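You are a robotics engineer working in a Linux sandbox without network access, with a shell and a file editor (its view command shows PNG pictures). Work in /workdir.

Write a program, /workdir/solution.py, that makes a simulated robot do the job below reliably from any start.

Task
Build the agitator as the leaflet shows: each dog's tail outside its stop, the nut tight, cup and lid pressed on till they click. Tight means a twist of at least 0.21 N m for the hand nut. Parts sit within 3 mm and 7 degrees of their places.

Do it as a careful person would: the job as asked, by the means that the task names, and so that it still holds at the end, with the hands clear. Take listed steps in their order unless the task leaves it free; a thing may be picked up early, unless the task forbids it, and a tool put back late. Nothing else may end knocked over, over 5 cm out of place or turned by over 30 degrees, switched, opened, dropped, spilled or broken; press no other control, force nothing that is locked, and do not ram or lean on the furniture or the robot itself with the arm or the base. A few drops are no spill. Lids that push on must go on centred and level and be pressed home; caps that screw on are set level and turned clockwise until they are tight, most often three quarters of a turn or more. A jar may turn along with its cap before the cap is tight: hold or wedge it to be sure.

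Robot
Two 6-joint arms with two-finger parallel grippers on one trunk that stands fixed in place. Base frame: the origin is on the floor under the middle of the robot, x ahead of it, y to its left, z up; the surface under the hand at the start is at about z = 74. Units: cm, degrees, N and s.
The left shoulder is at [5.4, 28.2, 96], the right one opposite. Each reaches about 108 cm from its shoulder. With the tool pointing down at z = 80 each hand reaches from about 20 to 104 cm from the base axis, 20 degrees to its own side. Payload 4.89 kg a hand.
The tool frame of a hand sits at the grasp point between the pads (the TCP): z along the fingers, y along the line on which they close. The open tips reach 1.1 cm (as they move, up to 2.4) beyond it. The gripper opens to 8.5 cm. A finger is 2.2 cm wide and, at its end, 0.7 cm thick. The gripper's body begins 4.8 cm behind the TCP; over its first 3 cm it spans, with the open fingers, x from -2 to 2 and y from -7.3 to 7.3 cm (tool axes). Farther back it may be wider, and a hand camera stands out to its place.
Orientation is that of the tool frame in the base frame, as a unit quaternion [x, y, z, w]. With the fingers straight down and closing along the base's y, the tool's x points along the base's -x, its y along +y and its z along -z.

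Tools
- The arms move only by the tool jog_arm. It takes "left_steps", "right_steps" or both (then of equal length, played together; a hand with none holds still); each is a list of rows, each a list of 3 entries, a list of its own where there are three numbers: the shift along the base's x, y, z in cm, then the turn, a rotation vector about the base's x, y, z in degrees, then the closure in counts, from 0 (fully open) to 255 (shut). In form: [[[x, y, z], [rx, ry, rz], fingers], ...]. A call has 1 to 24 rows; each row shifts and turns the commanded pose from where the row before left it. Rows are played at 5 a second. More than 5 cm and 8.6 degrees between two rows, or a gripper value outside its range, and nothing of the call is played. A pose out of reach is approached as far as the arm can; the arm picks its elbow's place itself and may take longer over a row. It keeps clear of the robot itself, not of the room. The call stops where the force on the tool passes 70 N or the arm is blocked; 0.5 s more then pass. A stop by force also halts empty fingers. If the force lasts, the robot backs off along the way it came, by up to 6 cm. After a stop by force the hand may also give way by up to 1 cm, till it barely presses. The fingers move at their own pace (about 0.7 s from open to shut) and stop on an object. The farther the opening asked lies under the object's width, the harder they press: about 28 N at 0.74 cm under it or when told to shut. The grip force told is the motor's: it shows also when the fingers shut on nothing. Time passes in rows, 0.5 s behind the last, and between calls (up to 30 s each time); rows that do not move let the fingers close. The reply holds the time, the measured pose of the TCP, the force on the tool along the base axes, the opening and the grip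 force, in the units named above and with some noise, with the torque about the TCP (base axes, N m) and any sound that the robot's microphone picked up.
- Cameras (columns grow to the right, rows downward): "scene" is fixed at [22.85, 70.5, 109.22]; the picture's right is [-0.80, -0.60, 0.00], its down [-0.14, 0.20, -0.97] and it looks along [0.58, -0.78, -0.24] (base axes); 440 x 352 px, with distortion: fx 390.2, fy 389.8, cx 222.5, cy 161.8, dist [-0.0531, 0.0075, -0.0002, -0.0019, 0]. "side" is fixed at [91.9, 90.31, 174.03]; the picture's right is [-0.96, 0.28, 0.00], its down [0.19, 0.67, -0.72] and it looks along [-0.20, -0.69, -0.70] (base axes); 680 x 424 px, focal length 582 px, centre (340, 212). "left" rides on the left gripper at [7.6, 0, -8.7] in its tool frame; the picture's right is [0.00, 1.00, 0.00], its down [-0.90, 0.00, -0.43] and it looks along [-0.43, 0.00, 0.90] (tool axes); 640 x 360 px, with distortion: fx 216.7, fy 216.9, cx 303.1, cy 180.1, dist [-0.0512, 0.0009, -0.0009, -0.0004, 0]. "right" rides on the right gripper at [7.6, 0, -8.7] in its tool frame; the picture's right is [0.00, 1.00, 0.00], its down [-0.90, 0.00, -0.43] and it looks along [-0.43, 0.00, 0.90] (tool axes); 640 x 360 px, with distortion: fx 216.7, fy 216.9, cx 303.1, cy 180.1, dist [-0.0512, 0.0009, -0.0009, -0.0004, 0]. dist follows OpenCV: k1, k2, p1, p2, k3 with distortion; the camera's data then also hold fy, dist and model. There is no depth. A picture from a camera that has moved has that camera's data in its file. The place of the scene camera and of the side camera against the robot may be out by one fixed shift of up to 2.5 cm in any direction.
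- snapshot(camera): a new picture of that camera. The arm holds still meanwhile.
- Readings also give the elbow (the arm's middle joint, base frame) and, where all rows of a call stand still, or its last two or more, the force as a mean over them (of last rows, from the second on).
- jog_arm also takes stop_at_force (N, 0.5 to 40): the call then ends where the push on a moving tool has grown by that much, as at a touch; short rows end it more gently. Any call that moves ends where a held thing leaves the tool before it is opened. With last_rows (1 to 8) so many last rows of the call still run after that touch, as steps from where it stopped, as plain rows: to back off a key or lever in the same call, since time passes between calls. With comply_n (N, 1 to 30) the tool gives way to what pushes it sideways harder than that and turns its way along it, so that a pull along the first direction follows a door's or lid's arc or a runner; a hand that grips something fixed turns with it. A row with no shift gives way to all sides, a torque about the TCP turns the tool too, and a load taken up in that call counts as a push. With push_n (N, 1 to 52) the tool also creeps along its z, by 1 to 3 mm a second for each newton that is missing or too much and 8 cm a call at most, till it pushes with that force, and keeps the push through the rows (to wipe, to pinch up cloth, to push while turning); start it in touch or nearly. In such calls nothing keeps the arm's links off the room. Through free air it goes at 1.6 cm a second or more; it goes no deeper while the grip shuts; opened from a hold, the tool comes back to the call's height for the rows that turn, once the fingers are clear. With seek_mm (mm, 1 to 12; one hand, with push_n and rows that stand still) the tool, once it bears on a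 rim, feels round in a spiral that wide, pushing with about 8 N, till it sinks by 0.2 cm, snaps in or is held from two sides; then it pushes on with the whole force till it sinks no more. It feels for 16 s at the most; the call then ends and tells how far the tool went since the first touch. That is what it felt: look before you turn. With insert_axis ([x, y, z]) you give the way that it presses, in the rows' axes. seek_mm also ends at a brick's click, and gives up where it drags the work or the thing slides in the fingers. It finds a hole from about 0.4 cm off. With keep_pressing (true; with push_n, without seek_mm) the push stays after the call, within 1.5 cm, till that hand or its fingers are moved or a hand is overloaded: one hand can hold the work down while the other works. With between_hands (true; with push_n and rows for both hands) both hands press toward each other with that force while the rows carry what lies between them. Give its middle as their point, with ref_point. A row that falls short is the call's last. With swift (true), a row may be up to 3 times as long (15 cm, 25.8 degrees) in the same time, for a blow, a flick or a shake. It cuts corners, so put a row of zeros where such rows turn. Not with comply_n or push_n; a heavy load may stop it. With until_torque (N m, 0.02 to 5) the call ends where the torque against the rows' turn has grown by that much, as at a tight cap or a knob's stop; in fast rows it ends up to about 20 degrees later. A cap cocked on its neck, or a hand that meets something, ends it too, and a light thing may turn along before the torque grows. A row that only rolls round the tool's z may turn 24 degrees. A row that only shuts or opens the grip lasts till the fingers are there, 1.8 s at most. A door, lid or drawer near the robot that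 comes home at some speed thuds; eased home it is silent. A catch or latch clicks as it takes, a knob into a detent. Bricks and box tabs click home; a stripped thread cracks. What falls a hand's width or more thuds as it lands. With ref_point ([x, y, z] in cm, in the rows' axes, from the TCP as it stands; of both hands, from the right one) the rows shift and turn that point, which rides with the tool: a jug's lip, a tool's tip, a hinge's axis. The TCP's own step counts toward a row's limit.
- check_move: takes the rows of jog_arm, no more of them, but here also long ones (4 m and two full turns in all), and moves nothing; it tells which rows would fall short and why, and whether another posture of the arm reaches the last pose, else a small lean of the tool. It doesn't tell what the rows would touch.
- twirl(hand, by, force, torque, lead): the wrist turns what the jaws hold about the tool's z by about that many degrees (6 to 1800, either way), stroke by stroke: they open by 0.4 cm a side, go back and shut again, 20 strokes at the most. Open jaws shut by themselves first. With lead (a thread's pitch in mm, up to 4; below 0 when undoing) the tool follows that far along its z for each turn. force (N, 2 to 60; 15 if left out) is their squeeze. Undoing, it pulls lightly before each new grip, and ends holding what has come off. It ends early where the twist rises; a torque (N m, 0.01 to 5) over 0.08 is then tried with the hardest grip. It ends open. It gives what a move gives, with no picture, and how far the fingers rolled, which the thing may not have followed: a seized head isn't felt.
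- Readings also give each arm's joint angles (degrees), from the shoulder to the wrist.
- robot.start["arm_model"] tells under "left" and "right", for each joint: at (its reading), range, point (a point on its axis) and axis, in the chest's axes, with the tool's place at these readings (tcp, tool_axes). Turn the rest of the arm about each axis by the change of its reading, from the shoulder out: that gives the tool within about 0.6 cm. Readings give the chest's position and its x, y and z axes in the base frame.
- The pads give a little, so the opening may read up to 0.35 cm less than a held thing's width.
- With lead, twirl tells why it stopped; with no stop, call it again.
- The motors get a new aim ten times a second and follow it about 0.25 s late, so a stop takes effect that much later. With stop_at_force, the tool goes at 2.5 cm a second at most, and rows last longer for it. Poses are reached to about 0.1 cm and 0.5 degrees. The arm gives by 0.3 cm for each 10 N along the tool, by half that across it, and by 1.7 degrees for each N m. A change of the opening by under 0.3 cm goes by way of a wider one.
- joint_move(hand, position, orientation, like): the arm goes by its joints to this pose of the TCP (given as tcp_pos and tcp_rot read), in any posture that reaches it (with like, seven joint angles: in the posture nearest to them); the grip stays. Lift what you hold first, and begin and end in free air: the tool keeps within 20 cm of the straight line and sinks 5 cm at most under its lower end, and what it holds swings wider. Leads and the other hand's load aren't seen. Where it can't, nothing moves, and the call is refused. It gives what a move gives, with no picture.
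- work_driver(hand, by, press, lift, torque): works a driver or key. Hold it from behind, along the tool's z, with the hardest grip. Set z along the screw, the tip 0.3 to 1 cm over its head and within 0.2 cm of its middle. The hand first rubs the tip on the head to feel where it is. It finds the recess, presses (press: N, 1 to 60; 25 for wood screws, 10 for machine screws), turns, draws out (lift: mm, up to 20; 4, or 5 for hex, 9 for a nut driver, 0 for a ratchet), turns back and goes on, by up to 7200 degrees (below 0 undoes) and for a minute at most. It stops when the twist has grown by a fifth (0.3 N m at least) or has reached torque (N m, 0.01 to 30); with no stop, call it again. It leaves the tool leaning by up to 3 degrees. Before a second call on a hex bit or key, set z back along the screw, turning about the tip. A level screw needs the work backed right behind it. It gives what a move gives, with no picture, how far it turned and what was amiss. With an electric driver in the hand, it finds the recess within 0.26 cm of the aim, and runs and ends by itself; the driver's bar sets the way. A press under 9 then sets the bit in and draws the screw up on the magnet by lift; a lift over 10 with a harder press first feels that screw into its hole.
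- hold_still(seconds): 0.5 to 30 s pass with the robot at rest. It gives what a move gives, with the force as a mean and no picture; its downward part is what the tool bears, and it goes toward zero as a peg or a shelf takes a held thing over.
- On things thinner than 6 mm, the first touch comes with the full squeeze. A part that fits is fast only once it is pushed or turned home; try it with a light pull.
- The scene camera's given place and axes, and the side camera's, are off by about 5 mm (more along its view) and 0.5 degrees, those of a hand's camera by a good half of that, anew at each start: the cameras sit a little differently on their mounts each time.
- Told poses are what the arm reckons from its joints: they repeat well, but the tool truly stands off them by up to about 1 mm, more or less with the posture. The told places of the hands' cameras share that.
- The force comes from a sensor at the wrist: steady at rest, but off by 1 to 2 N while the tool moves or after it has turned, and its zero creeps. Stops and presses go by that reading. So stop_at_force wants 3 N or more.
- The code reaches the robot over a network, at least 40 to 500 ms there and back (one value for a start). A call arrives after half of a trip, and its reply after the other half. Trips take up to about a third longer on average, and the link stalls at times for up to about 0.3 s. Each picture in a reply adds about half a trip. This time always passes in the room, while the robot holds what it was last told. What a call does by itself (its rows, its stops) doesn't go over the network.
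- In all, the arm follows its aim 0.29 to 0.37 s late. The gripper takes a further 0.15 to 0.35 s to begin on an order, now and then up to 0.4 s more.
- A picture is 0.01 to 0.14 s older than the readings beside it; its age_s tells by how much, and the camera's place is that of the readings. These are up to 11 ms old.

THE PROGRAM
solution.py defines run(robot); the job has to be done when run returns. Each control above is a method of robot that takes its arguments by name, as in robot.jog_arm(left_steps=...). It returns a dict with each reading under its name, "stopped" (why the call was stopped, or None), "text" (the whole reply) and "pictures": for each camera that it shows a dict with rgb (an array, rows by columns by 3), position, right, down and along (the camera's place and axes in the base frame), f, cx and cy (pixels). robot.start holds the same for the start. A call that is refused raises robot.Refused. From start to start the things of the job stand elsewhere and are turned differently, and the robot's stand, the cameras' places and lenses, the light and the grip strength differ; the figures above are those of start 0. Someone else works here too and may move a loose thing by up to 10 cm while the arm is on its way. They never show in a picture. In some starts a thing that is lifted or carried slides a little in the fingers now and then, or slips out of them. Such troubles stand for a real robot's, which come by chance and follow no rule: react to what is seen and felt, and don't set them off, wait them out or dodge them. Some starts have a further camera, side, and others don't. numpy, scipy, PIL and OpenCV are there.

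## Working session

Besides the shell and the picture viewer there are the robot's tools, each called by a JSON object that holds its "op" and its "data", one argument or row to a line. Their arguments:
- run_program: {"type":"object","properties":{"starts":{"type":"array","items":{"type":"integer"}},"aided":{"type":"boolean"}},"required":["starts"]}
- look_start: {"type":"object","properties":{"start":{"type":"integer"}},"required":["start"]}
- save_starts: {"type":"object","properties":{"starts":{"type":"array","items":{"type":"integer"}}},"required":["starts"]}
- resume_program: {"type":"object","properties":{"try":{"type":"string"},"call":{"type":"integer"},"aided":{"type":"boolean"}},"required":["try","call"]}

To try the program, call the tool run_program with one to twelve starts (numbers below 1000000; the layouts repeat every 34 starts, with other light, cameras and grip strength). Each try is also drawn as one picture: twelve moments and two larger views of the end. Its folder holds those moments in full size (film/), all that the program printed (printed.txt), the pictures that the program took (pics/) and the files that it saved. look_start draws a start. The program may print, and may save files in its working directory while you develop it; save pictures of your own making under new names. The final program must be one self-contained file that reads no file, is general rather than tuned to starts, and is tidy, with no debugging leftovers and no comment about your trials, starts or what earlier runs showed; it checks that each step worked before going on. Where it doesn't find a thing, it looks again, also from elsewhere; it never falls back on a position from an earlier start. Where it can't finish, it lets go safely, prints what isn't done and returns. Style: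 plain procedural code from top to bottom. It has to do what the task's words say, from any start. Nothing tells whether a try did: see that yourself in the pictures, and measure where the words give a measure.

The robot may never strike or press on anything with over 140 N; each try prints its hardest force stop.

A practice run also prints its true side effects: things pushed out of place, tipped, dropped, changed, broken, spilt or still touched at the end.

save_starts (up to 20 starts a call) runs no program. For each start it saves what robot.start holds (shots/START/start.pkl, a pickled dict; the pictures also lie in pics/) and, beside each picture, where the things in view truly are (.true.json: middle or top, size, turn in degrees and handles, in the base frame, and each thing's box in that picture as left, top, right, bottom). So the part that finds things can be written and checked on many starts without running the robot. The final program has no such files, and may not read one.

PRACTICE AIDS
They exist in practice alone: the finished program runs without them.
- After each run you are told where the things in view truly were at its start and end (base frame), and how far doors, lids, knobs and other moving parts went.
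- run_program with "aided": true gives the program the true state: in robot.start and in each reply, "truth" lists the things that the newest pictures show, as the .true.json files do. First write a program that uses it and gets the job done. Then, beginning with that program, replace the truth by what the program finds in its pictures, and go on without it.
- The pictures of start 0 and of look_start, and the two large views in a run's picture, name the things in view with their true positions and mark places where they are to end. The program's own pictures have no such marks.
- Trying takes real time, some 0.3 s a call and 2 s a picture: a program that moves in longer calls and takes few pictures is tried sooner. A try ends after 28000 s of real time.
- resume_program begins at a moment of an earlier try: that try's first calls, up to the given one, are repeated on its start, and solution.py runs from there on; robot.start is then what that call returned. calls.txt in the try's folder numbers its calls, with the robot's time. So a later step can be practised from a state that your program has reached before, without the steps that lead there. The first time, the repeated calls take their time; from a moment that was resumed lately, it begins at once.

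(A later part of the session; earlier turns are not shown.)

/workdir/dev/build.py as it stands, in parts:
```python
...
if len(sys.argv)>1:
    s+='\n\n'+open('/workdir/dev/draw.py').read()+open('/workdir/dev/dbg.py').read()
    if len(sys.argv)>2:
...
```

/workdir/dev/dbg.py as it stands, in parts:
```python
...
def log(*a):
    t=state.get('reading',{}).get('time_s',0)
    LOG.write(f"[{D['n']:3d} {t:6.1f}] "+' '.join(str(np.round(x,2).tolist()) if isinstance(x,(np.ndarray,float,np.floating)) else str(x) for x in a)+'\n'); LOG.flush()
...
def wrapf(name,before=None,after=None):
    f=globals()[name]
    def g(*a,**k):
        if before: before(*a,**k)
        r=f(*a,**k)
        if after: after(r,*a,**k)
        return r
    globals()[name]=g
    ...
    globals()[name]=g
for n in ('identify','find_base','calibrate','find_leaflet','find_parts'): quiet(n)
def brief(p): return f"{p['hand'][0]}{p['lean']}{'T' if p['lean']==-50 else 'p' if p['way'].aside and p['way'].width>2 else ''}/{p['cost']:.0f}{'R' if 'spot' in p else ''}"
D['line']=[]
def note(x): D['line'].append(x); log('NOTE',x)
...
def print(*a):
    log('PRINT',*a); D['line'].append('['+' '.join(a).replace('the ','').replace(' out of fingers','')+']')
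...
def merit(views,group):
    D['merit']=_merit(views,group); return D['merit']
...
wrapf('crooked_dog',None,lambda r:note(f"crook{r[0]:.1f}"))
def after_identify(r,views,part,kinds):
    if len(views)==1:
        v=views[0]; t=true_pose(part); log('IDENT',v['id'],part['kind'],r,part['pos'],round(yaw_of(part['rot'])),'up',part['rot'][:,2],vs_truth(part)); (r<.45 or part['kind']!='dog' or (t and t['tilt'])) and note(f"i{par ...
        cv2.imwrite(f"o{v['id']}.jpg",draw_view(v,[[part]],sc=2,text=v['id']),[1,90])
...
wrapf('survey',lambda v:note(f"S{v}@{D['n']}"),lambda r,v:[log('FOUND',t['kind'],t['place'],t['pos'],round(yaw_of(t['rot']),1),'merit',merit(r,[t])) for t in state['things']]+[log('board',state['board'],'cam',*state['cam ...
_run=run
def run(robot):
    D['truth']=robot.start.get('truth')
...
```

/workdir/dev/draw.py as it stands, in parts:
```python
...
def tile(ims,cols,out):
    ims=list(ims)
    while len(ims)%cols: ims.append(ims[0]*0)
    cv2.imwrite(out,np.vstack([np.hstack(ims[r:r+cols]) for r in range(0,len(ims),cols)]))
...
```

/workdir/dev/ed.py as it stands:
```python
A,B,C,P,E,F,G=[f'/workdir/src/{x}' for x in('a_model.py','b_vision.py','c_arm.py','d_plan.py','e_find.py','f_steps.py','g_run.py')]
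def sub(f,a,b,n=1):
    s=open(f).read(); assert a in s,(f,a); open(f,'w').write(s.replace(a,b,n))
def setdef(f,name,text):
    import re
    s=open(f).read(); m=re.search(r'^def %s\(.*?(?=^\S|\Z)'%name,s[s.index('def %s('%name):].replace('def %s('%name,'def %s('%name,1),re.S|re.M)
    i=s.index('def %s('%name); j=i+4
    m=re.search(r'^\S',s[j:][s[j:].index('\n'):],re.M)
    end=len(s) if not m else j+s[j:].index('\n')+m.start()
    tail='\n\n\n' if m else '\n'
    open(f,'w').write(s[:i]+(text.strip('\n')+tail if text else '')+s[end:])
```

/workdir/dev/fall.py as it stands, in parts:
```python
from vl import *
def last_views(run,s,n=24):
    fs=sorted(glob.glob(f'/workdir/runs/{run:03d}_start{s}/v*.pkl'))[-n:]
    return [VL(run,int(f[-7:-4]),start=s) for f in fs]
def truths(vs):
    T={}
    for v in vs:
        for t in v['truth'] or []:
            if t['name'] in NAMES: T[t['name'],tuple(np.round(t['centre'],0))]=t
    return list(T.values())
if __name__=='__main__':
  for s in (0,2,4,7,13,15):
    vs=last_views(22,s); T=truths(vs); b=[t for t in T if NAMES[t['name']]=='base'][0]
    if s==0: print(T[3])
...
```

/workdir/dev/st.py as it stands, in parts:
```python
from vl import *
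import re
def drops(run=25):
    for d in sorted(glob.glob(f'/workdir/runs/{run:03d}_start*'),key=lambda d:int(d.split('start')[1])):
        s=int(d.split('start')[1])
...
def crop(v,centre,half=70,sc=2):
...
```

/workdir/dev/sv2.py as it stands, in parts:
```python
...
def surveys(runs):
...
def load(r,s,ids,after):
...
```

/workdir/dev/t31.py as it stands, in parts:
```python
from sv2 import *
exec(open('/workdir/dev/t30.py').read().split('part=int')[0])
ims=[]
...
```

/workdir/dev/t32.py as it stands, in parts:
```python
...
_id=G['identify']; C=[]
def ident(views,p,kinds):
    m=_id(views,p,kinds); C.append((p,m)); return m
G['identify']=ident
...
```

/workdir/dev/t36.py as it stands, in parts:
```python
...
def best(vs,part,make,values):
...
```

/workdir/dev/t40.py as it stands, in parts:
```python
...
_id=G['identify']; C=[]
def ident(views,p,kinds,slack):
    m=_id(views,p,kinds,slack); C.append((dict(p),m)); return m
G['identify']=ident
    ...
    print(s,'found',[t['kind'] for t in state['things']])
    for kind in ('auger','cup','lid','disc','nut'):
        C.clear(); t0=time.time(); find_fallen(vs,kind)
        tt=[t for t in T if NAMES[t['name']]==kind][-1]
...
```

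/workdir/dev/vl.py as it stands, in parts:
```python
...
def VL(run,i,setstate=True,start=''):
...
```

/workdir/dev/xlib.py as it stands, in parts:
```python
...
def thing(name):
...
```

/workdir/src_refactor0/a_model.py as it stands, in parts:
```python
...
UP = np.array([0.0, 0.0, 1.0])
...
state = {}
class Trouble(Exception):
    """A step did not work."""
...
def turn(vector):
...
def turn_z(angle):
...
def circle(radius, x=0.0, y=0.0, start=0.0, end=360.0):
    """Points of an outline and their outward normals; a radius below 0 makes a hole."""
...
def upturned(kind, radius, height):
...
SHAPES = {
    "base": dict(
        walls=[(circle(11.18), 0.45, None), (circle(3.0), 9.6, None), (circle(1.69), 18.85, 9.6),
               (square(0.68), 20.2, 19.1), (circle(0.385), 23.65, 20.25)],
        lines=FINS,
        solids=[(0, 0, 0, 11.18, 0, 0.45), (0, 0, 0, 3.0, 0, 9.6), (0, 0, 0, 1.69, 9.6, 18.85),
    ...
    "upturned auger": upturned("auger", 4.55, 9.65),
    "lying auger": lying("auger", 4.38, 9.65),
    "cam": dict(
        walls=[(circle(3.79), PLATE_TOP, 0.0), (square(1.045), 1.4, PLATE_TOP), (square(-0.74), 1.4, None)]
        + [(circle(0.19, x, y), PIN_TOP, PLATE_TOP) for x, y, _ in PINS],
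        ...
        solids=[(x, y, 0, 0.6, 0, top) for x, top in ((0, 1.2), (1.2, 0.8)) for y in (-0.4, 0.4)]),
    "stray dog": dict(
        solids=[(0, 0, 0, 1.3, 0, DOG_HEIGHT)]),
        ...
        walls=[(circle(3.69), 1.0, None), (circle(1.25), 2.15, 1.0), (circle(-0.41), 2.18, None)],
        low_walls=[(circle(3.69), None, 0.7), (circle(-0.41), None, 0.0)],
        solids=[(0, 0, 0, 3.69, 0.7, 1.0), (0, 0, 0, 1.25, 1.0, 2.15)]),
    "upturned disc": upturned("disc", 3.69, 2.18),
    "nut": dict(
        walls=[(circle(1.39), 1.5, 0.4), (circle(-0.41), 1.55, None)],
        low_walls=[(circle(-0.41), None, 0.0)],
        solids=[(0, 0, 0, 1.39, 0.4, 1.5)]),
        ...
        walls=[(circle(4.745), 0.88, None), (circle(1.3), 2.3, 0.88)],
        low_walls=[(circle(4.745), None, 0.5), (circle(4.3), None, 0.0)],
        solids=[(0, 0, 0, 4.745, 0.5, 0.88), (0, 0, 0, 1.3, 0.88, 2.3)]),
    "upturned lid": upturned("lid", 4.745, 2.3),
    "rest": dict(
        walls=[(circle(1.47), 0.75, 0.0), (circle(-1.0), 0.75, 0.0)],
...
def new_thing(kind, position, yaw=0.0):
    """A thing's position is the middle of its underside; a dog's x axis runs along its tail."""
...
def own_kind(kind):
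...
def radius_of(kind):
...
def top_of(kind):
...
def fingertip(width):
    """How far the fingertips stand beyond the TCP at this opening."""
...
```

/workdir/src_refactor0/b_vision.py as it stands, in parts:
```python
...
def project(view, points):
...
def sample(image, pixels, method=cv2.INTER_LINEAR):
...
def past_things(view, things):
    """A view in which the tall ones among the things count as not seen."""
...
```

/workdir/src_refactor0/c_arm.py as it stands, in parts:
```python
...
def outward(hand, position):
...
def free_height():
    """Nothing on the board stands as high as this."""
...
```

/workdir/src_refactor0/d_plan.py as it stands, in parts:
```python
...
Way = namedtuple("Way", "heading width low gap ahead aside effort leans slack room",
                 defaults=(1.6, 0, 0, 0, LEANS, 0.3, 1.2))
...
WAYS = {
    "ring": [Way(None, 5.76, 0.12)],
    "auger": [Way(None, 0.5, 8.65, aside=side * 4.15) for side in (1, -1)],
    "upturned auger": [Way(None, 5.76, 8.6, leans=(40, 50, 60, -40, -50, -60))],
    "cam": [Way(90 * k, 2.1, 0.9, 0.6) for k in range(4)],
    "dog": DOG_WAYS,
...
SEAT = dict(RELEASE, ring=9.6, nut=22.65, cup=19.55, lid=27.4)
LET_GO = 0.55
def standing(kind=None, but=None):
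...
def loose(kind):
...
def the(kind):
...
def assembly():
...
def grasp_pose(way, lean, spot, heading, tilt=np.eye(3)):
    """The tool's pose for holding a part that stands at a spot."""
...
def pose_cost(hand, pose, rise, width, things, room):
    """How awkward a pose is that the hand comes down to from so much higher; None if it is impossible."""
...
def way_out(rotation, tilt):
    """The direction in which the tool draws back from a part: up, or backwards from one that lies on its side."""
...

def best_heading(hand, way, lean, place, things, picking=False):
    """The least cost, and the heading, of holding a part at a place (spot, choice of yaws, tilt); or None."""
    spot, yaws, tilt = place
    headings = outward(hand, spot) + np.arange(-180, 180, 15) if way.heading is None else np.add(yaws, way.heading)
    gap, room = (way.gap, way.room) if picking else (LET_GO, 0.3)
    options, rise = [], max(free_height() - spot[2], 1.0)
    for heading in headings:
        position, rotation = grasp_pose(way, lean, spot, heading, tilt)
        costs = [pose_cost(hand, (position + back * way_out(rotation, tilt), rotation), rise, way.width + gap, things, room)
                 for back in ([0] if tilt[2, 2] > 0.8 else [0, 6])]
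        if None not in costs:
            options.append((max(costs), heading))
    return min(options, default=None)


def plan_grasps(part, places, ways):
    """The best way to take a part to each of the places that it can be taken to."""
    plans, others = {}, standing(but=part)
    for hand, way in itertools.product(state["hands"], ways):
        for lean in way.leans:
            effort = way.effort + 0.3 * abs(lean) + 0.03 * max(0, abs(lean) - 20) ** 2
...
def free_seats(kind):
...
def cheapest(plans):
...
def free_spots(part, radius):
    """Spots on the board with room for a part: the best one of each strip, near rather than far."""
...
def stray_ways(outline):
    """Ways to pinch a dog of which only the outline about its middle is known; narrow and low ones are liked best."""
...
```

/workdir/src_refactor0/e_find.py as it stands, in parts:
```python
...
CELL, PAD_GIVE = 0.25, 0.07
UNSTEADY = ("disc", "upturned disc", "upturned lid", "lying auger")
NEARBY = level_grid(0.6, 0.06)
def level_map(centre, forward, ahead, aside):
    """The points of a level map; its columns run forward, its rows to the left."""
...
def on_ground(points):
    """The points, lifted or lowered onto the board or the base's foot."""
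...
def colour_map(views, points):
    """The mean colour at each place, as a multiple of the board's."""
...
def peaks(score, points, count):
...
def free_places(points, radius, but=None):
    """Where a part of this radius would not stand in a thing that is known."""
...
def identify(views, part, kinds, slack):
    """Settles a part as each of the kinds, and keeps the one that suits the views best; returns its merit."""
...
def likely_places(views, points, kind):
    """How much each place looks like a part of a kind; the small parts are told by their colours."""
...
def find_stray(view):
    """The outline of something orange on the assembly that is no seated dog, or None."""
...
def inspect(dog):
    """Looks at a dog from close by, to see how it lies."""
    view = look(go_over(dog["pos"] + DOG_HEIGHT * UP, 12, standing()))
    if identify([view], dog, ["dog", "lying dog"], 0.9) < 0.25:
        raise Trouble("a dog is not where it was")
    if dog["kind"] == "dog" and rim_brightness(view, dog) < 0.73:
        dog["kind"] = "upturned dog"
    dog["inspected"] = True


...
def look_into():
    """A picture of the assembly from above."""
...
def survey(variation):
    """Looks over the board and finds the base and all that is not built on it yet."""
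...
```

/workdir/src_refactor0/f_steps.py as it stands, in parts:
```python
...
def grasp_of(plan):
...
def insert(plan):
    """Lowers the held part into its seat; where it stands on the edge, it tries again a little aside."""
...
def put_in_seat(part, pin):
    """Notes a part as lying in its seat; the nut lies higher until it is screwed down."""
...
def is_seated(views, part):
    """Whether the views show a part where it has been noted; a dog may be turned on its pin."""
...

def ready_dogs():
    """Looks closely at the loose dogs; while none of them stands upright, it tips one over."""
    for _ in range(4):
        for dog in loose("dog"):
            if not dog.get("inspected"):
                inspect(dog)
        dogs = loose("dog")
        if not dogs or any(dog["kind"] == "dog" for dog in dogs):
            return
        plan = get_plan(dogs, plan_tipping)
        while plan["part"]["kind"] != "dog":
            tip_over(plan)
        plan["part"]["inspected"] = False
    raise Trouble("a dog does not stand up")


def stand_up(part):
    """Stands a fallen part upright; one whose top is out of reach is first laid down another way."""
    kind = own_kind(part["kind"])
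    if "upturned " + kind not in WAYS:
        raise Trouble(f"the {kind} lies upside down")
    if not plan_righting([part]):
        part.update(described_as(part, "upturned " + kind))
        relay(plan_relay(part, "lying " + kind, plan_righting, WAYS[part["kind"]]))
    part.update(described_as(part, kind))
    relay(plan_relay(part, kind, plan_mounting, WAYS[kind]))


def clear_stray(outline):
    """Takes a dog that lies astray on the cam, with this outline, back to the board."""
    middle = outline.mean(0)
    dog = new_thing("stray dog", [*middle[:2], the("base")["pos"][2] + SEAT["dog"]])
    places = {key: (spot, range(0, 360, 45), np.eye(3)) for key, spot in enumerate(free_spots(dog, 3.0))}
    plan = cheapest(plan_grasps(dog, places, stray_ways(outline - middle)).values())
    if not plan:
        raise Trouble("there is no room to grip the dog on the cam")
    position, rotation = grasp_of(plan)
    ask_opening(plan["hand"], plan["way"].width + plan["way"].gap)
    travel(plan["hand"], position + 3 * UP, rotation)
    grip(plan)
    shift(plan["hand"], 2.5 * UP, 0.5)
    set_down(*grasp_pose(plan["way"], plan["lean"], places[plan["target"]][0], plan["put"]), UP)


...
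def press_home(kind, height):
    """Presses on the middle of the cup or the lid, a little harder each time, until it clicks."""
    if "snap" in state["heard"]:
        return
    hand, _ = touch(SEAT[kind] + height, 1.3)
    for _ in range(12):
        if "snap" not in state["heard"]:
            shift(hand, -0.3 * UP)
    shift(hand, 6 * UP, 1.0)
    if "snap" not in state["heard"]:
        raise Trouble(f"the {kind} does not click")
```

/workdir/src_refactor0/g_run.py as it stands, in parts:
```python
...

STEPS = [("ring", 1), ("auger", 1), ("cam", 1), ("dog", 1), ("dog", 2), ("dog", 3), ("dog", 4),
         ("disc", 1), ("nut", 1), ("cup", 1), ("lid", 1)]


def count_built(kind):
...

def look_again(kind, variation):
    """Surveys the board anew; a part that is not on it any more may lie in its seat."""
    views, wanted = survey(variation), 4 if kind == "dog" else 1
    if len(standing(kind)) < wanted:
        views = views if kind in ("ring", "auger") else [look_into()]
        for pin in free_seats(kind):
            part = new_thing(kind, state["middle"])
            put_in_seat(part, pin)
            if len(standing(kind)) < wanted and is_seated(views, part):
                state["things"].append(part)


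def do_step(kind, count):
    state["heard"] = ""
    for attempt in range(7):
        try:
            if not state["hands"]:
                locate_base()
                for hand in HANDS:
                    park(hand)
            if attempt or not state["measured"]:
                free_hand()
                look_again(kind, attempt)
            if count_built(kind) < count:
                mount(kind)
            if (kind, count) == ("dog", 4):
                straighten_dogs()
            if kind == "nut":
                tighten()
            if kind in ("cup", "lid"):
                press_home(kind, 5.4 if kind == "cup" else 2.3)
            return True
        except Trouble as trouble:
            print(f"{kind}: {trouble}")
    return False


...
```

View /tmp/h.png

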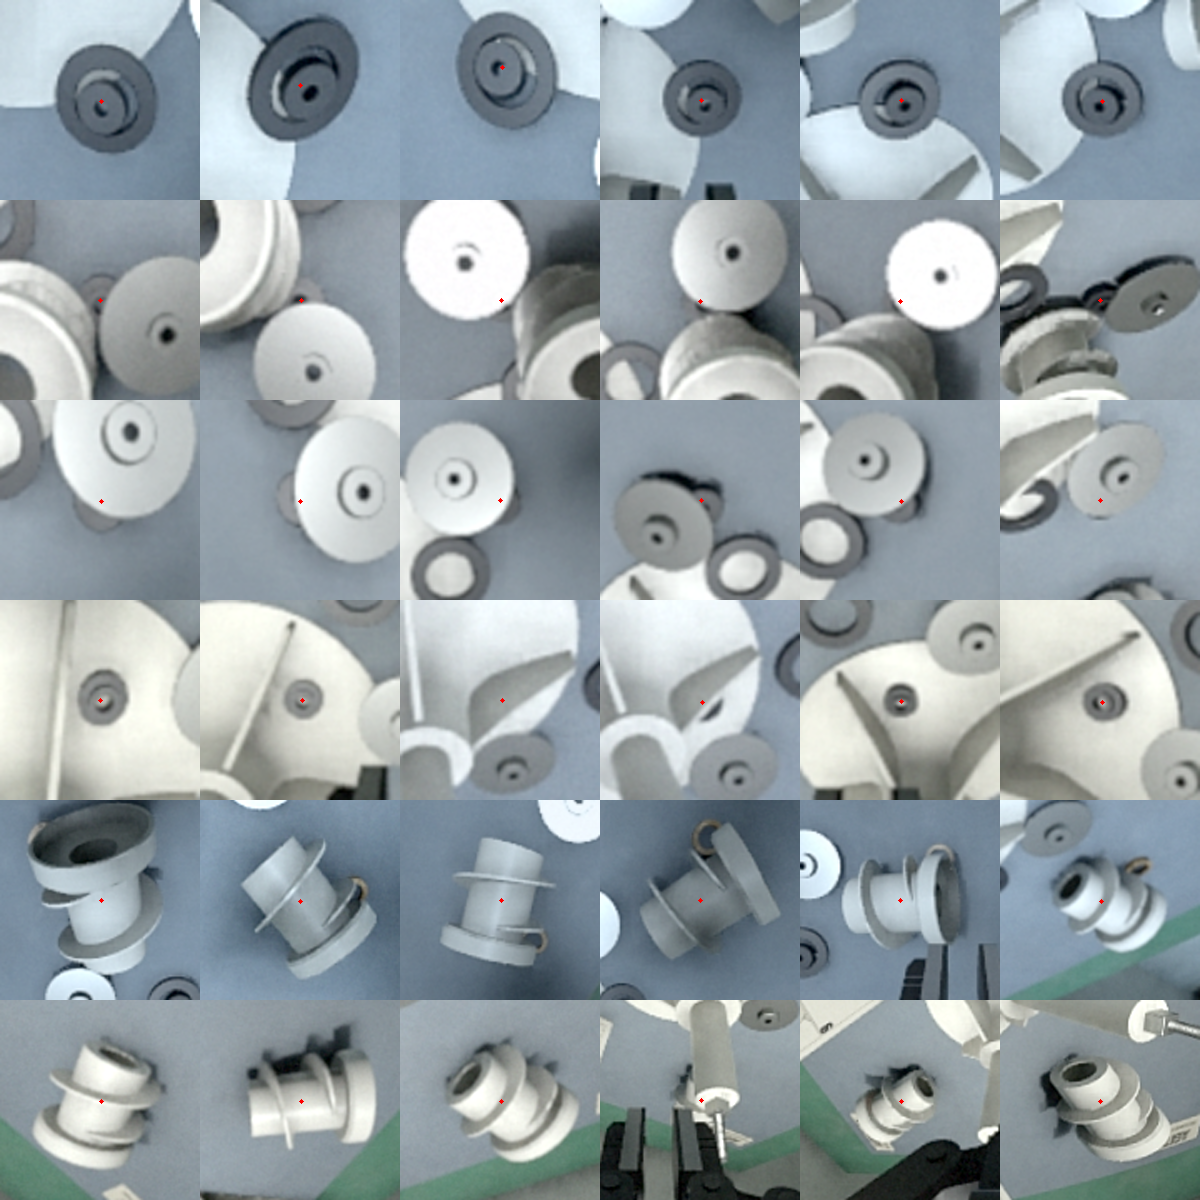

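```bash
cd /workdir/dev; cat > /tmp/e1.py <<'E'
import sys; sys.path.insert(0,'/workdir/dev')
from ed import *
setdef(A,'lying','''
def lying(kind, radius, height, tilt=90):
    rotation = turn([0, tilt, 0])
    return dict(lie=(kind, rotation, rotation[0, 2] * np.array([-height / 2, 0, radius])),
                solids=[(0, 0, 0, np.hypot(radius, height / 2), 0, 2 * radius + height * rotation[2, 2])])
''')
sub(A,'''    "lying auger": lying("auger", 4.38, 9.65),
''','''    "lying auger": lying("auger", 4.38, 9.65),
    "low lying auger": lying("auger", 2.88, 9.65, 76),
''')
sub(A,'''    "upturned disc": upturned("disc", 3.69, 2.18),
''','')
sub(A,'''    "upturned lid": upturned("lid", 4.745, 2.3),
''','')
sub(A,'''        low_walls=[(circle(4.745), None, 0.5), (circle(4.3), None, 0.0)],
''','')
sub(A,'''        low_walls=[(circle(3.69), None, 0.7), (circle(-0.41), None, 0.0)],
''','')
sub(A,'''        low_walls=[(circle(-0.41), None, 0.0)],''','''        low_walls=[(circle(0.85), None, 0.0), (circle(-0.41), None, 0.0)],''')
sub(E,'UNSTEADY = ("disc", "upturned disc", "upturned lid", "lying auger")','UNSTEADY = ("disc", "lying auger", "low lying auger")')
setdef(E,'find_fallen','''
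def odd_places(views, points, kind):
    """How much something unknown of the size of a kind stands out from the board at each place."""
    colour = colour_map([past_things(view, standing()) for view in views], points + 0.5 * top_of(kind) * UP)
    odd = np.minimum(abs(np.log(colour + 0.02)).max(2), 0.4) * free_places(points, 1.0, the("base"))
    size = radius_of(kind) / CELL
    return cv2.GaussianBlur(odd, (0, 0), 0.6 * size) - cv2.GaussianBlur(odd, (0, 0), 1.2 * size)


def find_fallen(views, kind):
    """Finds a part however it lies."""
    state["things"] = [thing for thing in state["things"] if own_kind(thing["kind"]) != kind]
    points = on_ground(level_map(state["middle"], state["forward"], 35, 65))
    spots = list(peaks(likely_places(views, points, kind), points, 3))
    if kind != "nut":
        spots += list(peaks(odd_places(views, points, kind), points, 5))
    found = [new_thing(kind, spot) for spot in spots]
    kinds = [name for name in SHAPES if own_kind(name) == kind]
    merits = [identify(views, part, kinds, 0.5 * radius_of(kind)) for part in found]
    if max(merits, default=0) > 0.4:
        state["things"].append(found[np.argmax(merits)])
''')
E
python /tmp/e1.py
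cat > t42.py <<'E'
from fall import *
# boss radius of the nut, and upright against upturned
for run,s,n in ((22,0,12),(22,4,12),(20,32,12)):
    vs=last_views(run,s)[-12:]; T=truths(vs); t=[t for t in T if NAMES[t['name']]=='nut'][-1]
    state['things']=assembly()
    out=[]
    for r in (0.6,0.7,0.75,0.8,0.85,0.9,1.0):
        SHAPES['nut']['low_walls'][0]=(circle(r),None,0.0)
        p=new_thing('nut',t['centre']); out.append(f"{r}:{identify(vs,p,['upturned nut'],.7):.2f}")
    p=new_thing('nut',t['centre'])
    print(run,s,t['tilt'],*out,'upright',round(identify(vs,p,['nut'],.7),2))
E
python t42.py; sed -i "s/('auger','cup','lid','disc','nut')/('auger','nut')/" t40.py; (OMP_NUM_THREADS=1 python t40.py 0,2 > /tmp/a.txt 2>&1 &  OMP_NUM_THREADS=1 python t40.py 13,15 > /tmp/b.txt 2>&1; wait); cat /tmp/a.txt /tmp/b.txt | grep -v found
```

```text
22 0 180 0.6:0.53 0.7:0.49 0.75:0.48 0.8:0.48 0.85:0.48 0.9:0.48 1.0:0.49 upright 0.51
22 4 174 0.6:0.47 0.7:0.44 0.75:0.43 0.8:0.42 0.85:0.42 0.9:0.42 1.0:0.43 upright 0.46
20 32 172 0.6:0.61 0.7:0.57 0.75:0.56 0.8:0.55 0.85:0.54 0.9:0.54 1.0:0.55 upright 0.57
   auger true tilt 91 -> lying auger m0.49 err [ 0.3 -0.1 -0.1] tilt 90 25s l0.26@1 l0.36@57 l0.52@0 l0.52@0 l0.24@35 l0.26@33 l0.20@18 a0.14@55
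   nut true tilt 180 -> nut m0.53 err [-0.   0.1  0. ] tilt 0 2s n0.51@0 n0.34@40 l0.29@41
   auger true tilt 76 -> low lying auger m0.59 err [0.1 0.1 0.1] tilt 76 32s l0.51@0 l0.35@53 l0.31@53 l0.23@24 l0.23@21 l0.19@50 l0.29@32 l0.51@0
   nut true tilt 2 -> none 3s l0.24@31 l0.25@27 l0.26@30
   auger true tilt 75 -> low lying auger m0.56 err [ 0.  -0.   0.1] tilt 74 30s l0.48@0 l0.23@34 a0.22@29 l0.23@33 l0.22@31 l0.19@56 l0.27@2 l0.22@40
   nut true tilt 0 -> nut m0.64 err [ 0.1  0.  -0. ] tilt 0 3s n0.61@0 l0.37@27 l0.15@42
   auger true tilt 88 -> lying auger m0.56 err [ 0.  -0.2 -0. ] tilt 88 30s l0.48@0 l0.26@2 l0.23@5 l0.23@44 l0.26@30 l0.27@34 l0.48@0 l0.35@55
   nut true tilt 0 -> none 3s l0.25@35 l0.23@32 n0.21@45
```

```bash
cd /workdir/dev; cat > t41.py <<'E'
from fall import *
ims=[]
for run,s,kind in ((22,0,'nut'),(22,4,'nut'),(20,32,'nut'),(22,13,'nut')):
    vs=last_views(run,s); T=truths(vs[-12:]); t=[t for t in T if NAMES[t['name']]==kind][-1]; c=np.array(t['centre'])
    good=sorted([v for v in vs if sample(v['free'],project(v,c[None])[None])[0,0]>.9],key=lambda v:np.linalg.norm(v['pos']-c))[:6]
    row=[]
    for v in good:
        half=16
        img=v['lens']['rgb'][:,:,::-1].astype(np.float32); p=project(v,c[None])[0]
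        x0=int(np.clip(p[0]-half,0,640-2*half)); y0=int(np.clip(p[1]-half,0,360-2*half))
        img=img[y0:y0+2*half,x0:x0+2*half]; img=(255*np.clip(img/np.percentile(img,80),0,1)**.7).astype(np.uint8)
        img=cv2.resize(img,(200,200),interpolation=cv2.INTER_CUBIC); row.append(img)
    ims+=row+[np.zeros((200,200,3),np.uint8)]*(6-len(row))
tile(ims,6,'/tmp/h.png')
E
python t41.py
```

```text
(no output)
```

View /tmp/h.png

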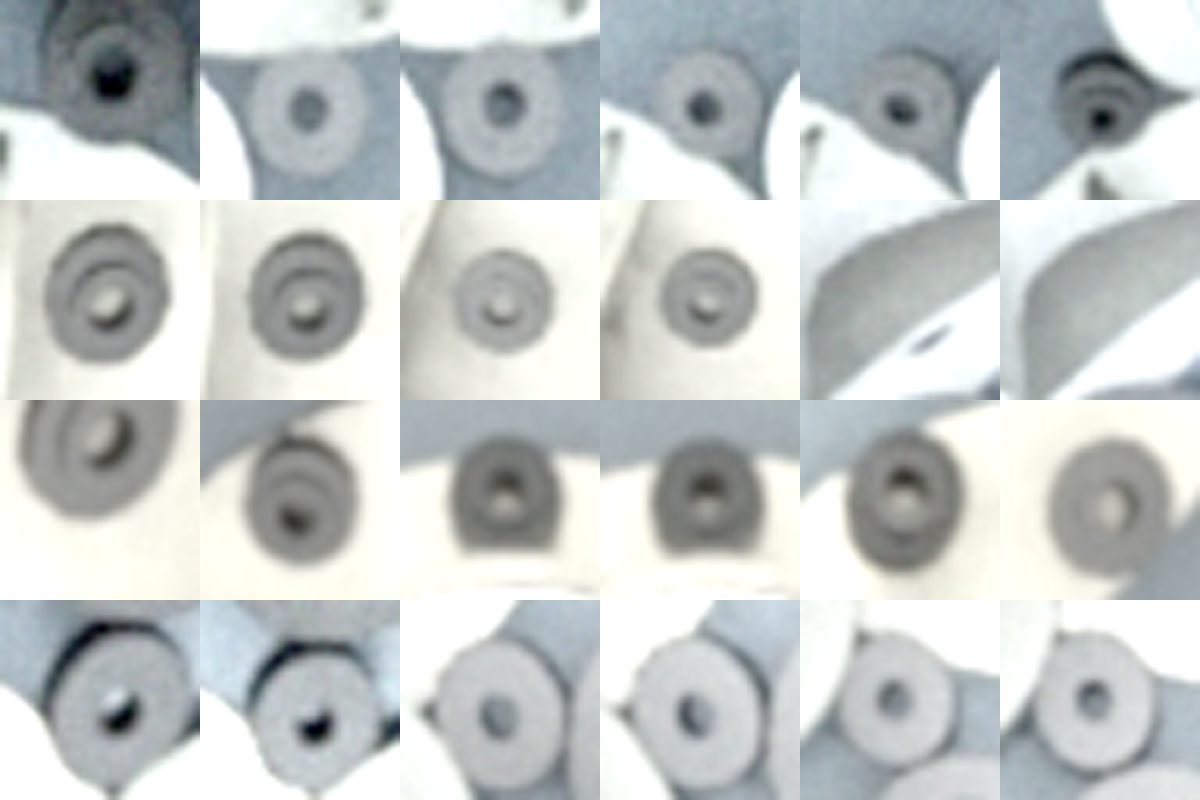

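```bash
cd /workdir/dev; cat > t42.py <<'E'
from fall import *
from sv2 import surveys,load
hole=SHAPES['nut']['low_walls'][1]
def test(vs,t,tag):
    out=[]
    for r in (0,0.75,0.85,0.95):
        SHAPES['nut']['low_walls'][:]=([(circle(r),0.4,None)] if r else [])+[hole]
        p=new_thing('nut',t['centre']); out.append(f"{r}:{identify(vs,p,['upturned nut'],.7):.2f}")
    p=new_thing('nut',t['centre'])
    print(tag,t['tilt'],*out,'upright',round(identify(vs,p,['nut'],.7),2),flush=True)
for run,s,n in ((22,0,12),(22,4,12),(20,32,12)):
    vs=last_views(run,s)[-12:]; T=truths(vs); t=[t for t in T if NAMES[t['name']]=='nut'][-1]
    state['things']=assembly(); test(vs,t,(run,s))
for r,s,ids,after in surveys([24]):
    if ids[0]>30: continue
    vs,T=load(r,s,ids,after); t=[t for t in T if NAMES[t['name']]=='nut'][-1]; test(vs,t,(r,s))
E
python t42.py
```

```text
(22, 0) 180 0:0.58 0.75:0.54 0.85:0.54 0.95:0.53 upright 0.51
(22, 4) 174 0:0.47 0.75:0.45 0.85:0.45 0.95:0.45 upright 0.46
(20, 32) 172 0:0.66 0.75:0.62 0.85:0.61 0.95:0.61 upright 0.57
(24, 112) 0 0:0.57 0.75:0.51 0.85:0.51 0.95:0.51 upright 0.62
(24, 113) 0 0:0.68 0.75:0.61 0.85:0.60 0.95:0.61 upright 0.75
(24, 114) 0 0:0.55 0.75:0.51 0.85:0.51 0.95:0.52 upright 0.62
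(24, 115) 0 0:0.60 0.75:0.54 0.85:0.53 0.95:0.55 upright 0.7
(24, 116) 0 0:0.69 0.75:0.61 0.85:0.61 0.95:0.61 upright 0.8
(24, 117) 0 0:0.63 0.75:0.58 0.85:0.57 0.95:0.58 upright 0.72
(24, 118) 0 0:0.52 0.75:0.48 0.85:0.47 0.95:0.47 upright 0.58
(24, 119) 0 0:0.66 0.75:0.59 0.85:0.58 0.95:0.59 upright 0.72
(24, 119) 0 0:0.68 0.75:0.61 0.85:0.60 0.95:0.61 upright 0.74
(24, 120) 0 0:0.55 0.75:0.50 0.85:0.48 0.95:0.49 upright 0.58
(24, 121) 0 0:0.68 0.75:0.61 0.85:0.61 0.95:0.60 upright 0.66
(24, 122) 0 0:0.61 0.75:0.55 0.85:0.54 0.95:0.55 upright 0.67
(24, 123) 0 0:0.54 0.75:0.49 0.85:0.50 0.95:0.51 upright 0.63
```

```bash
cd /workdir/dev; cat > /tmp/e2.py <<'E'
import sys; sys.path.insert(0,'/workdir/dev')
from ed import *
sub(A,'(circle(0.85), None, 0.0), (circle(-0.41)','(circle(0.8), 0.4, None), (circle(-0.41)')
sub(F,'''    kind = own_kind(part["kind"])
    if "upturned " + kind not in WAYS:
        raise Trouble(f"the {kind} lies upside down")
    if not plan_righting''','''    kind = own_kind(part["kind"])
    if not plan_righting''')
sub(F,'''        ready_dogs()
    parts = [''','''        ready_dogs()
    elif loose(kind) and loose(kind)[0]["kind"] != kind:
        stand_up(loose(kind)[0])
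    parts = [''')
sub(E,'''["dog", "lying dog"], 0.9) < 0.25:''','''["dog", "lying dog"], 1.5) < 0.35:''')
setdef(G,'look_again','''
def note_seated(views, kind):
    """Notes the parts of a kind that have come to lie in their seats."""
    for pin in free_seats(kind):
        part = new_thing(kind, state["middle"])
        put_in_seat(part, pin)
        if len(standing(kind)) < STEPS_OF[kind] and is_seated(views, part):
            state["things"].append(part)


def look_again(kind, variation):
    """Surveys the board anew; a part that has slipped may lie in its seat, beside it, or on its side."""
    views = survey(variation)
    if len(standing(kind)) < STEPS_OF[kind]:
        note_seated(views if kind in ("ring", "auger") else [look_into()], kind)
    if kind in ("auger", "nut", "cup") and not count_built(kind):
        find_fallen(views, kind)
    if kind == "dog":
        outline = find_stray(look_into())
        if outline is not None:
            clear_stray(outline)
            survey(variation)
''')
sub(G,'''STEPS = [("ring", 1), ("auger", 1), ("cam", 1), ("dog", 1), ("dog", 2), ("dog", 3), ("dog", 4),
         ("disc", 1), ("nut", 1), ("cup", 1), ("lid", 1)]
''','''STEPS_OF = dict(ring=1, auger=1, cam=1, dog=4, disc=1, nut=1, cup=1, lid=1)
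STEPS = [(kind, count + 1) for kind in STEPS_OF for count in range(STEPS_OF[kind])]
''')
sub(G,'range(7)','range(12)')
D='/workdir/dev/dbg.py'
sub(D,"'R' if 'spot' in p","'R' if 'rest' in p")
sub(D,"def after_identify(r,views,part,kinds):","def after_identify(r,views,part,kinds,slack):")
sub(D,"'find_leaflet','find_parts')","'find_leaflet','find_parts','find_fallen')")
sub(D,"_run=run\n","""wrapf('find_fallen',None,lambda r,views,kind:note('F:'+','.join(f"{t['kind']}{merit(views,[t]):.2f}" for t in standing(kind))))
wrapf('find_stray',None,lambda r,view:r is not None and note(f"stray v{view['id']} {len(r)*(0.3*CELL)**2:.1f}"))
wrapf('clear_stray',None,lambda r,o:note('cleared'))
wrapf('grip',lambda p:log('GRIP',{a:b for a,b in p.items() if a not in('part','rest','place')}))
_run=run
""")
sub('/workdir/dev/t32.py','def ident(views,p,kinds):\n    m=_id(views,p,kinds)','def ident(views,p,kinds,slack):\n    m=_id(views,p,kinds,slack)')
E
python /tmp/e2.py
cat > t43.py <<'E'
from st import *
ims=[]; last={}
for s,i,txt in drops():
    v=VL(25,i,start=s); o=find_stray(v); im,(x0,y0)=crop(v,the('base')['pos']+20*UP,70,1.5)
    if o is not None:
        h=cv2.convexHull(((project(v,o)-[x0,y0]+.5)*1.5).astype(np.int32)); cv2.polylines(im,[h],True,(255,0,0),1)
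    cv2.putText(im,f'{s}/{i} '+('' if o is None else f'{len(o)*(.3*CELL)**2:.1f}'),(3,14),0,.5,(0,255,255),1); ims.append(im)
tile(ims,7,'/tmp/h.png')
E
python t43.py
```

```text
(no output)
```

View /tmp/h.png

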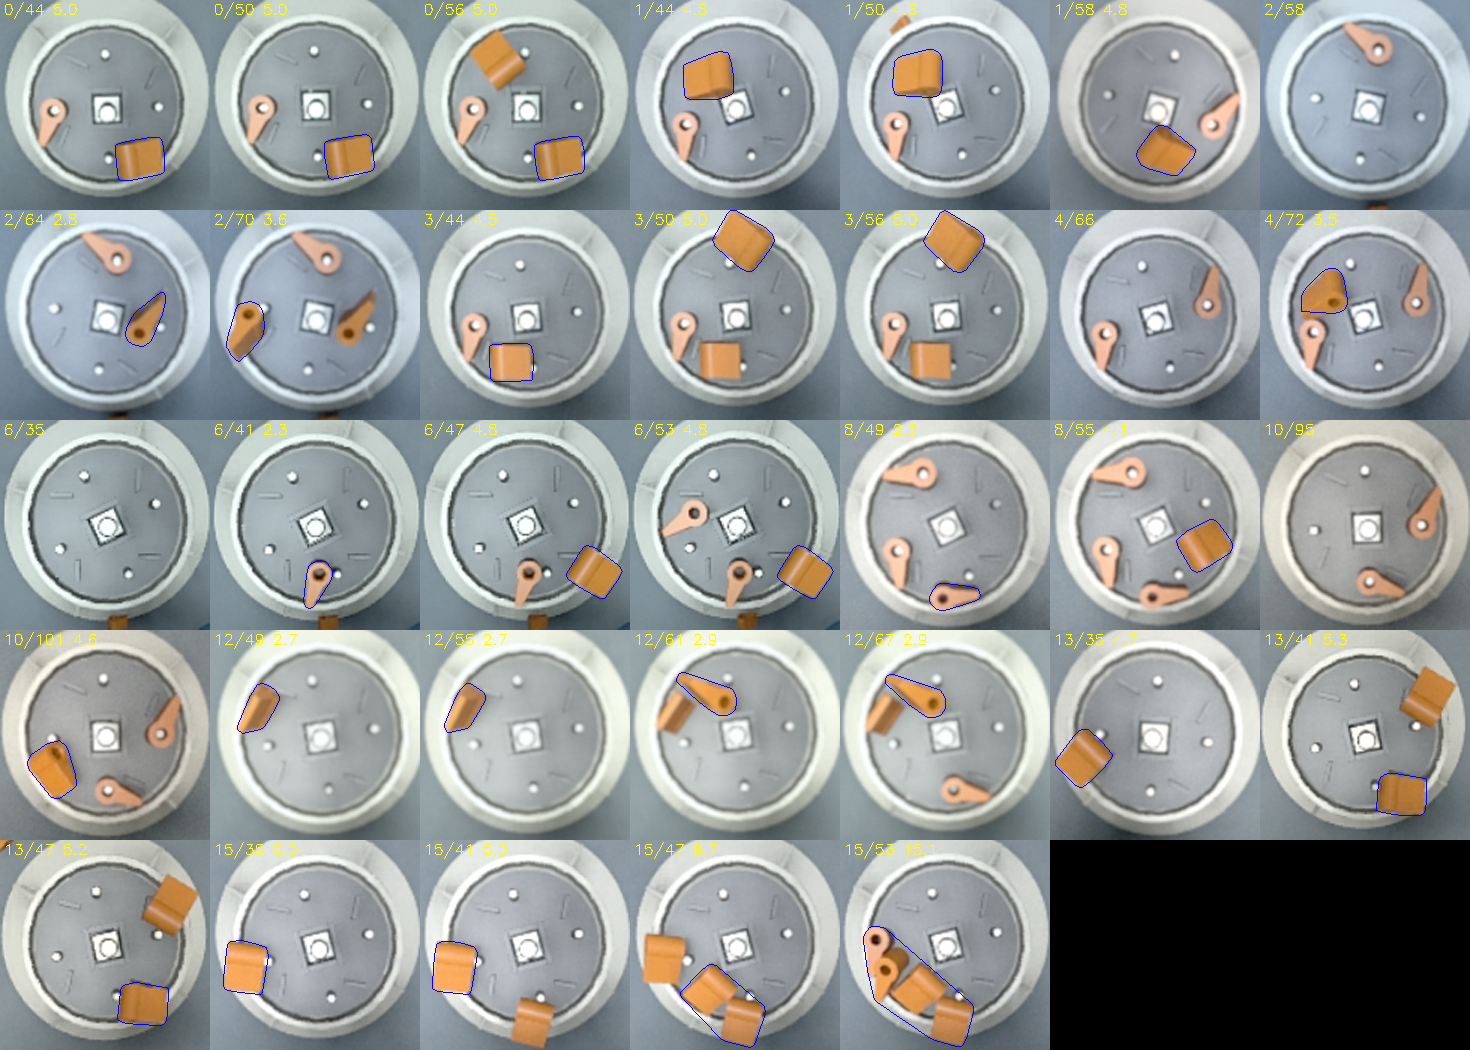

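```bash
cd /workdir/dev; cat > t44.py <<'E'
from st import *
ims=[]
for n,(s,i,txt) in enumerate(drops()):
    if n%2!=int(sys.argv[1]): continue
    state.update(pickle.load(open(f'/workdir/runs/025_start{s}/ck_cam1.pkl','rb'))['state']); state['balls']={}
    v=VL(25,i,start=s); outline=find_stray(v)
    if outline is None or len(outline)*(.3*CELL)**2>6: continue
    t0=time.time()
    middle = outline.mean(0)
    dog = new_thing("stray dog", [*middle[:2], the("base")["pos"][2] + SEAT["dog"]])
    places = {key: (spot, range(0, 360, 45), np.eye(3)) for key, spot in enumerate(free_spots(dog, 3.0))}
    plan = cheapest(plan_grasps(dog, places, stray_ways(outline - middle)).values())
    im,(x0,y0)=crop(v,the('base')['pos']+20*UP,70,1.5)
    if plan:
        p,r=grasp_of(plan); w=plan['way']; W=w.width+w.gap
        for sg in (1,-1):
            q=p+np.array([(x,sg*y,fingertip(W)) for x,y in ((-1.1,W/2),(1.1,W/2),(1.1,W/2+.72),(-1.1,W/2+.72))])@r.T
            cv2.polylines(im,[((project(v,q)-[x0,y0]+.5)*1.5).astype(np.int32)],True,(255,0,0),1)
        t=f"w{w.width:.1f} z{w.low} l{plan['lean']} c{plan['cost']:.0f}"
    else: t='NONE'
    cv2.putText(im,f'{s}/{i} {time.time()-t0:.0f}s',(3,14),0,.5,(0,0,255),1); cv2.putText(im,t,(3,204),0,.5,(0,0,255),1); ims.append(im)
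tile(ims,7,f'/tmp/h{sys.argv[1]}.png')
E
(OMP_NUM_THREADS=1 timeout 560 python t44.py 0 & OMP_NUM_THREADS=1 timeout 560 python t44.py 1; wait); python -c "
import cv2,numpy as np
cv2.imwrite('/tmp/h.png',np.vstack([cv2.imread('/tmp/h0.png'),cv2.imread('/tmp/h1.png')]))"
```

```text
(no output)
```

View /tmp/h.png

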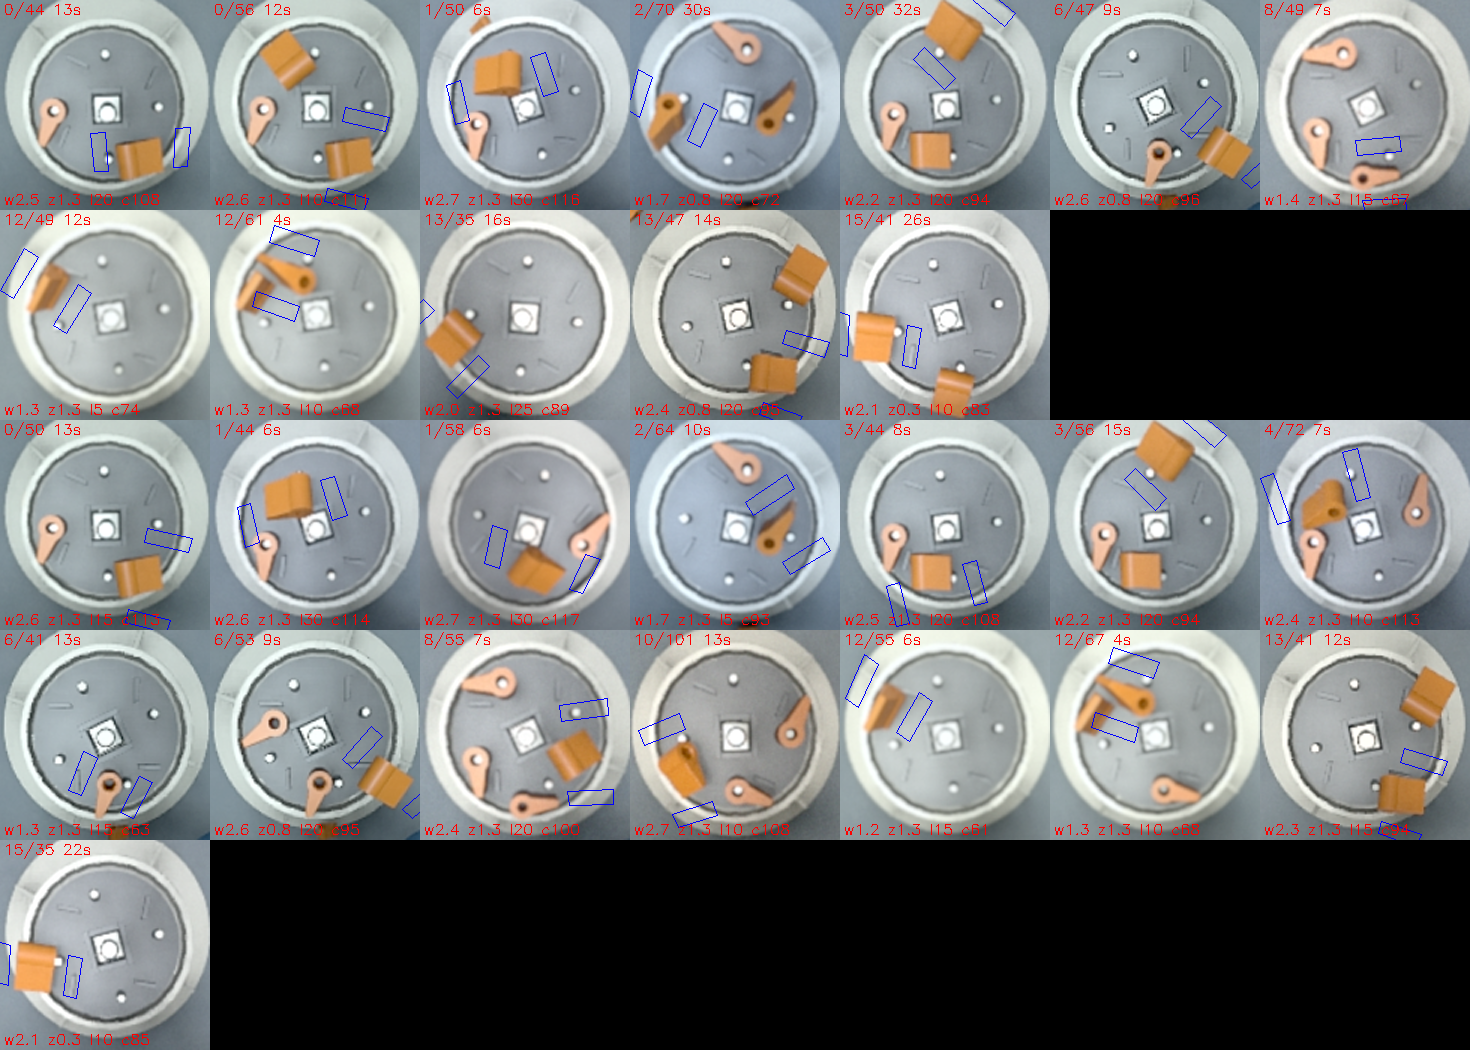

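```bash
cd /workdir/dev; cat > /tmp/e3.py <<'E'
import sys; sys.path.insert(0,'/workdir/dev')
from ed import *
setdef(P,'best_heading','''
def best_heading(hand, way, lean, place, things, picking=False):
    """The least cost, and the heading, of holding a part at a place (spot, choice of yaws, tilt); or None."""
    spot, yaws, tilt = place
    headings = outward(hand, spot) + np.arange(-180, 180, 15) if way.heading is None else np.add(yaws, way.heading)
    gap, room = (way.gap, way.room) if picking else (LET_GO, 0.3)
    stages = [(0, way.width + gap)]
    if way.slack > 0.3:
        stages.append((0, way.width - 0.4))
    if tilt[2, 2] <= 0.8:
        stages.append((6, way.width + gap))
    options, rise = [], max(free_height() - spot[2], 1.0)
    for heading in headings:
        position, rotation = grasp_pose(way, lean, spot, heading, tilt)
        costs = [pose_cost(hand, (position + back * way_out(rotation, tilt), rotation), rise, width, things, room)
                 for back, width in stages]
        if None not in costs:
            options.append((max(costs), heading))
    return min(options, default=None)
''')
setdef(P,'stray_ways','''
def stray_ways(outline, variation):
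    """Ways to pinch a dog of which only the outline about its middle is known; narrow and low ones are liked best."""
    ways = []
    for heading, low, ahead in np.random.default_rng(variation).uniform((0, 0.2, -1.2), (360, 1.3, 1.2), (300, 3)):
        along, across, _ = (outline @ turn_z(heading)).T
        across = across[abs(along + ahead) < 1.3]
        width = np.ptp(across)
        ways.append(Way(heading, width, low, 0.8, ahead, width / 2 - across.max(), 30 * width + 60 * low + 25 * abs(ahead),
                        slack=max(0.4, width - 0.8), room=0.3))
    return sorted(ways, key=lambda way: way.effort)
''')
sub(F,'def clear_stray(outline):','def clear_stray(outline, variation):')
sub(F,'stray_ways(outline - middle)','stray_ways(outline - middle, variation)')
sub(G,'clear_stray(outline)','clear_stray(outline, variation)')
sub('/workdir/dev/dbg.py',"lambda r,o:note('cleared')","lambda r,o,v:note('cleared')")
sub('/workdir/dev/t44.py','stray_ways(outline - middle)','stray_ways(outline - middle,1)')
sub('/workdir/dev/t44.py','z{w.low}','z{w.low:.1f}')
E
python /tmp/e3.py
(OMP_NUM_THREADS=1 timeout 560 python t44.py 0 & OMP_NUM_THREADS=1 timeout 560 python t44.py 1; wait); python -c "
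import cv2,numpy as np
cv2.imwrite('/tmp/h.png',np.vstack([cv2.imread('/tmp/h0.png'),cv2.imread('/tmp/h1.png')]))"
```

```text
(no output)
```

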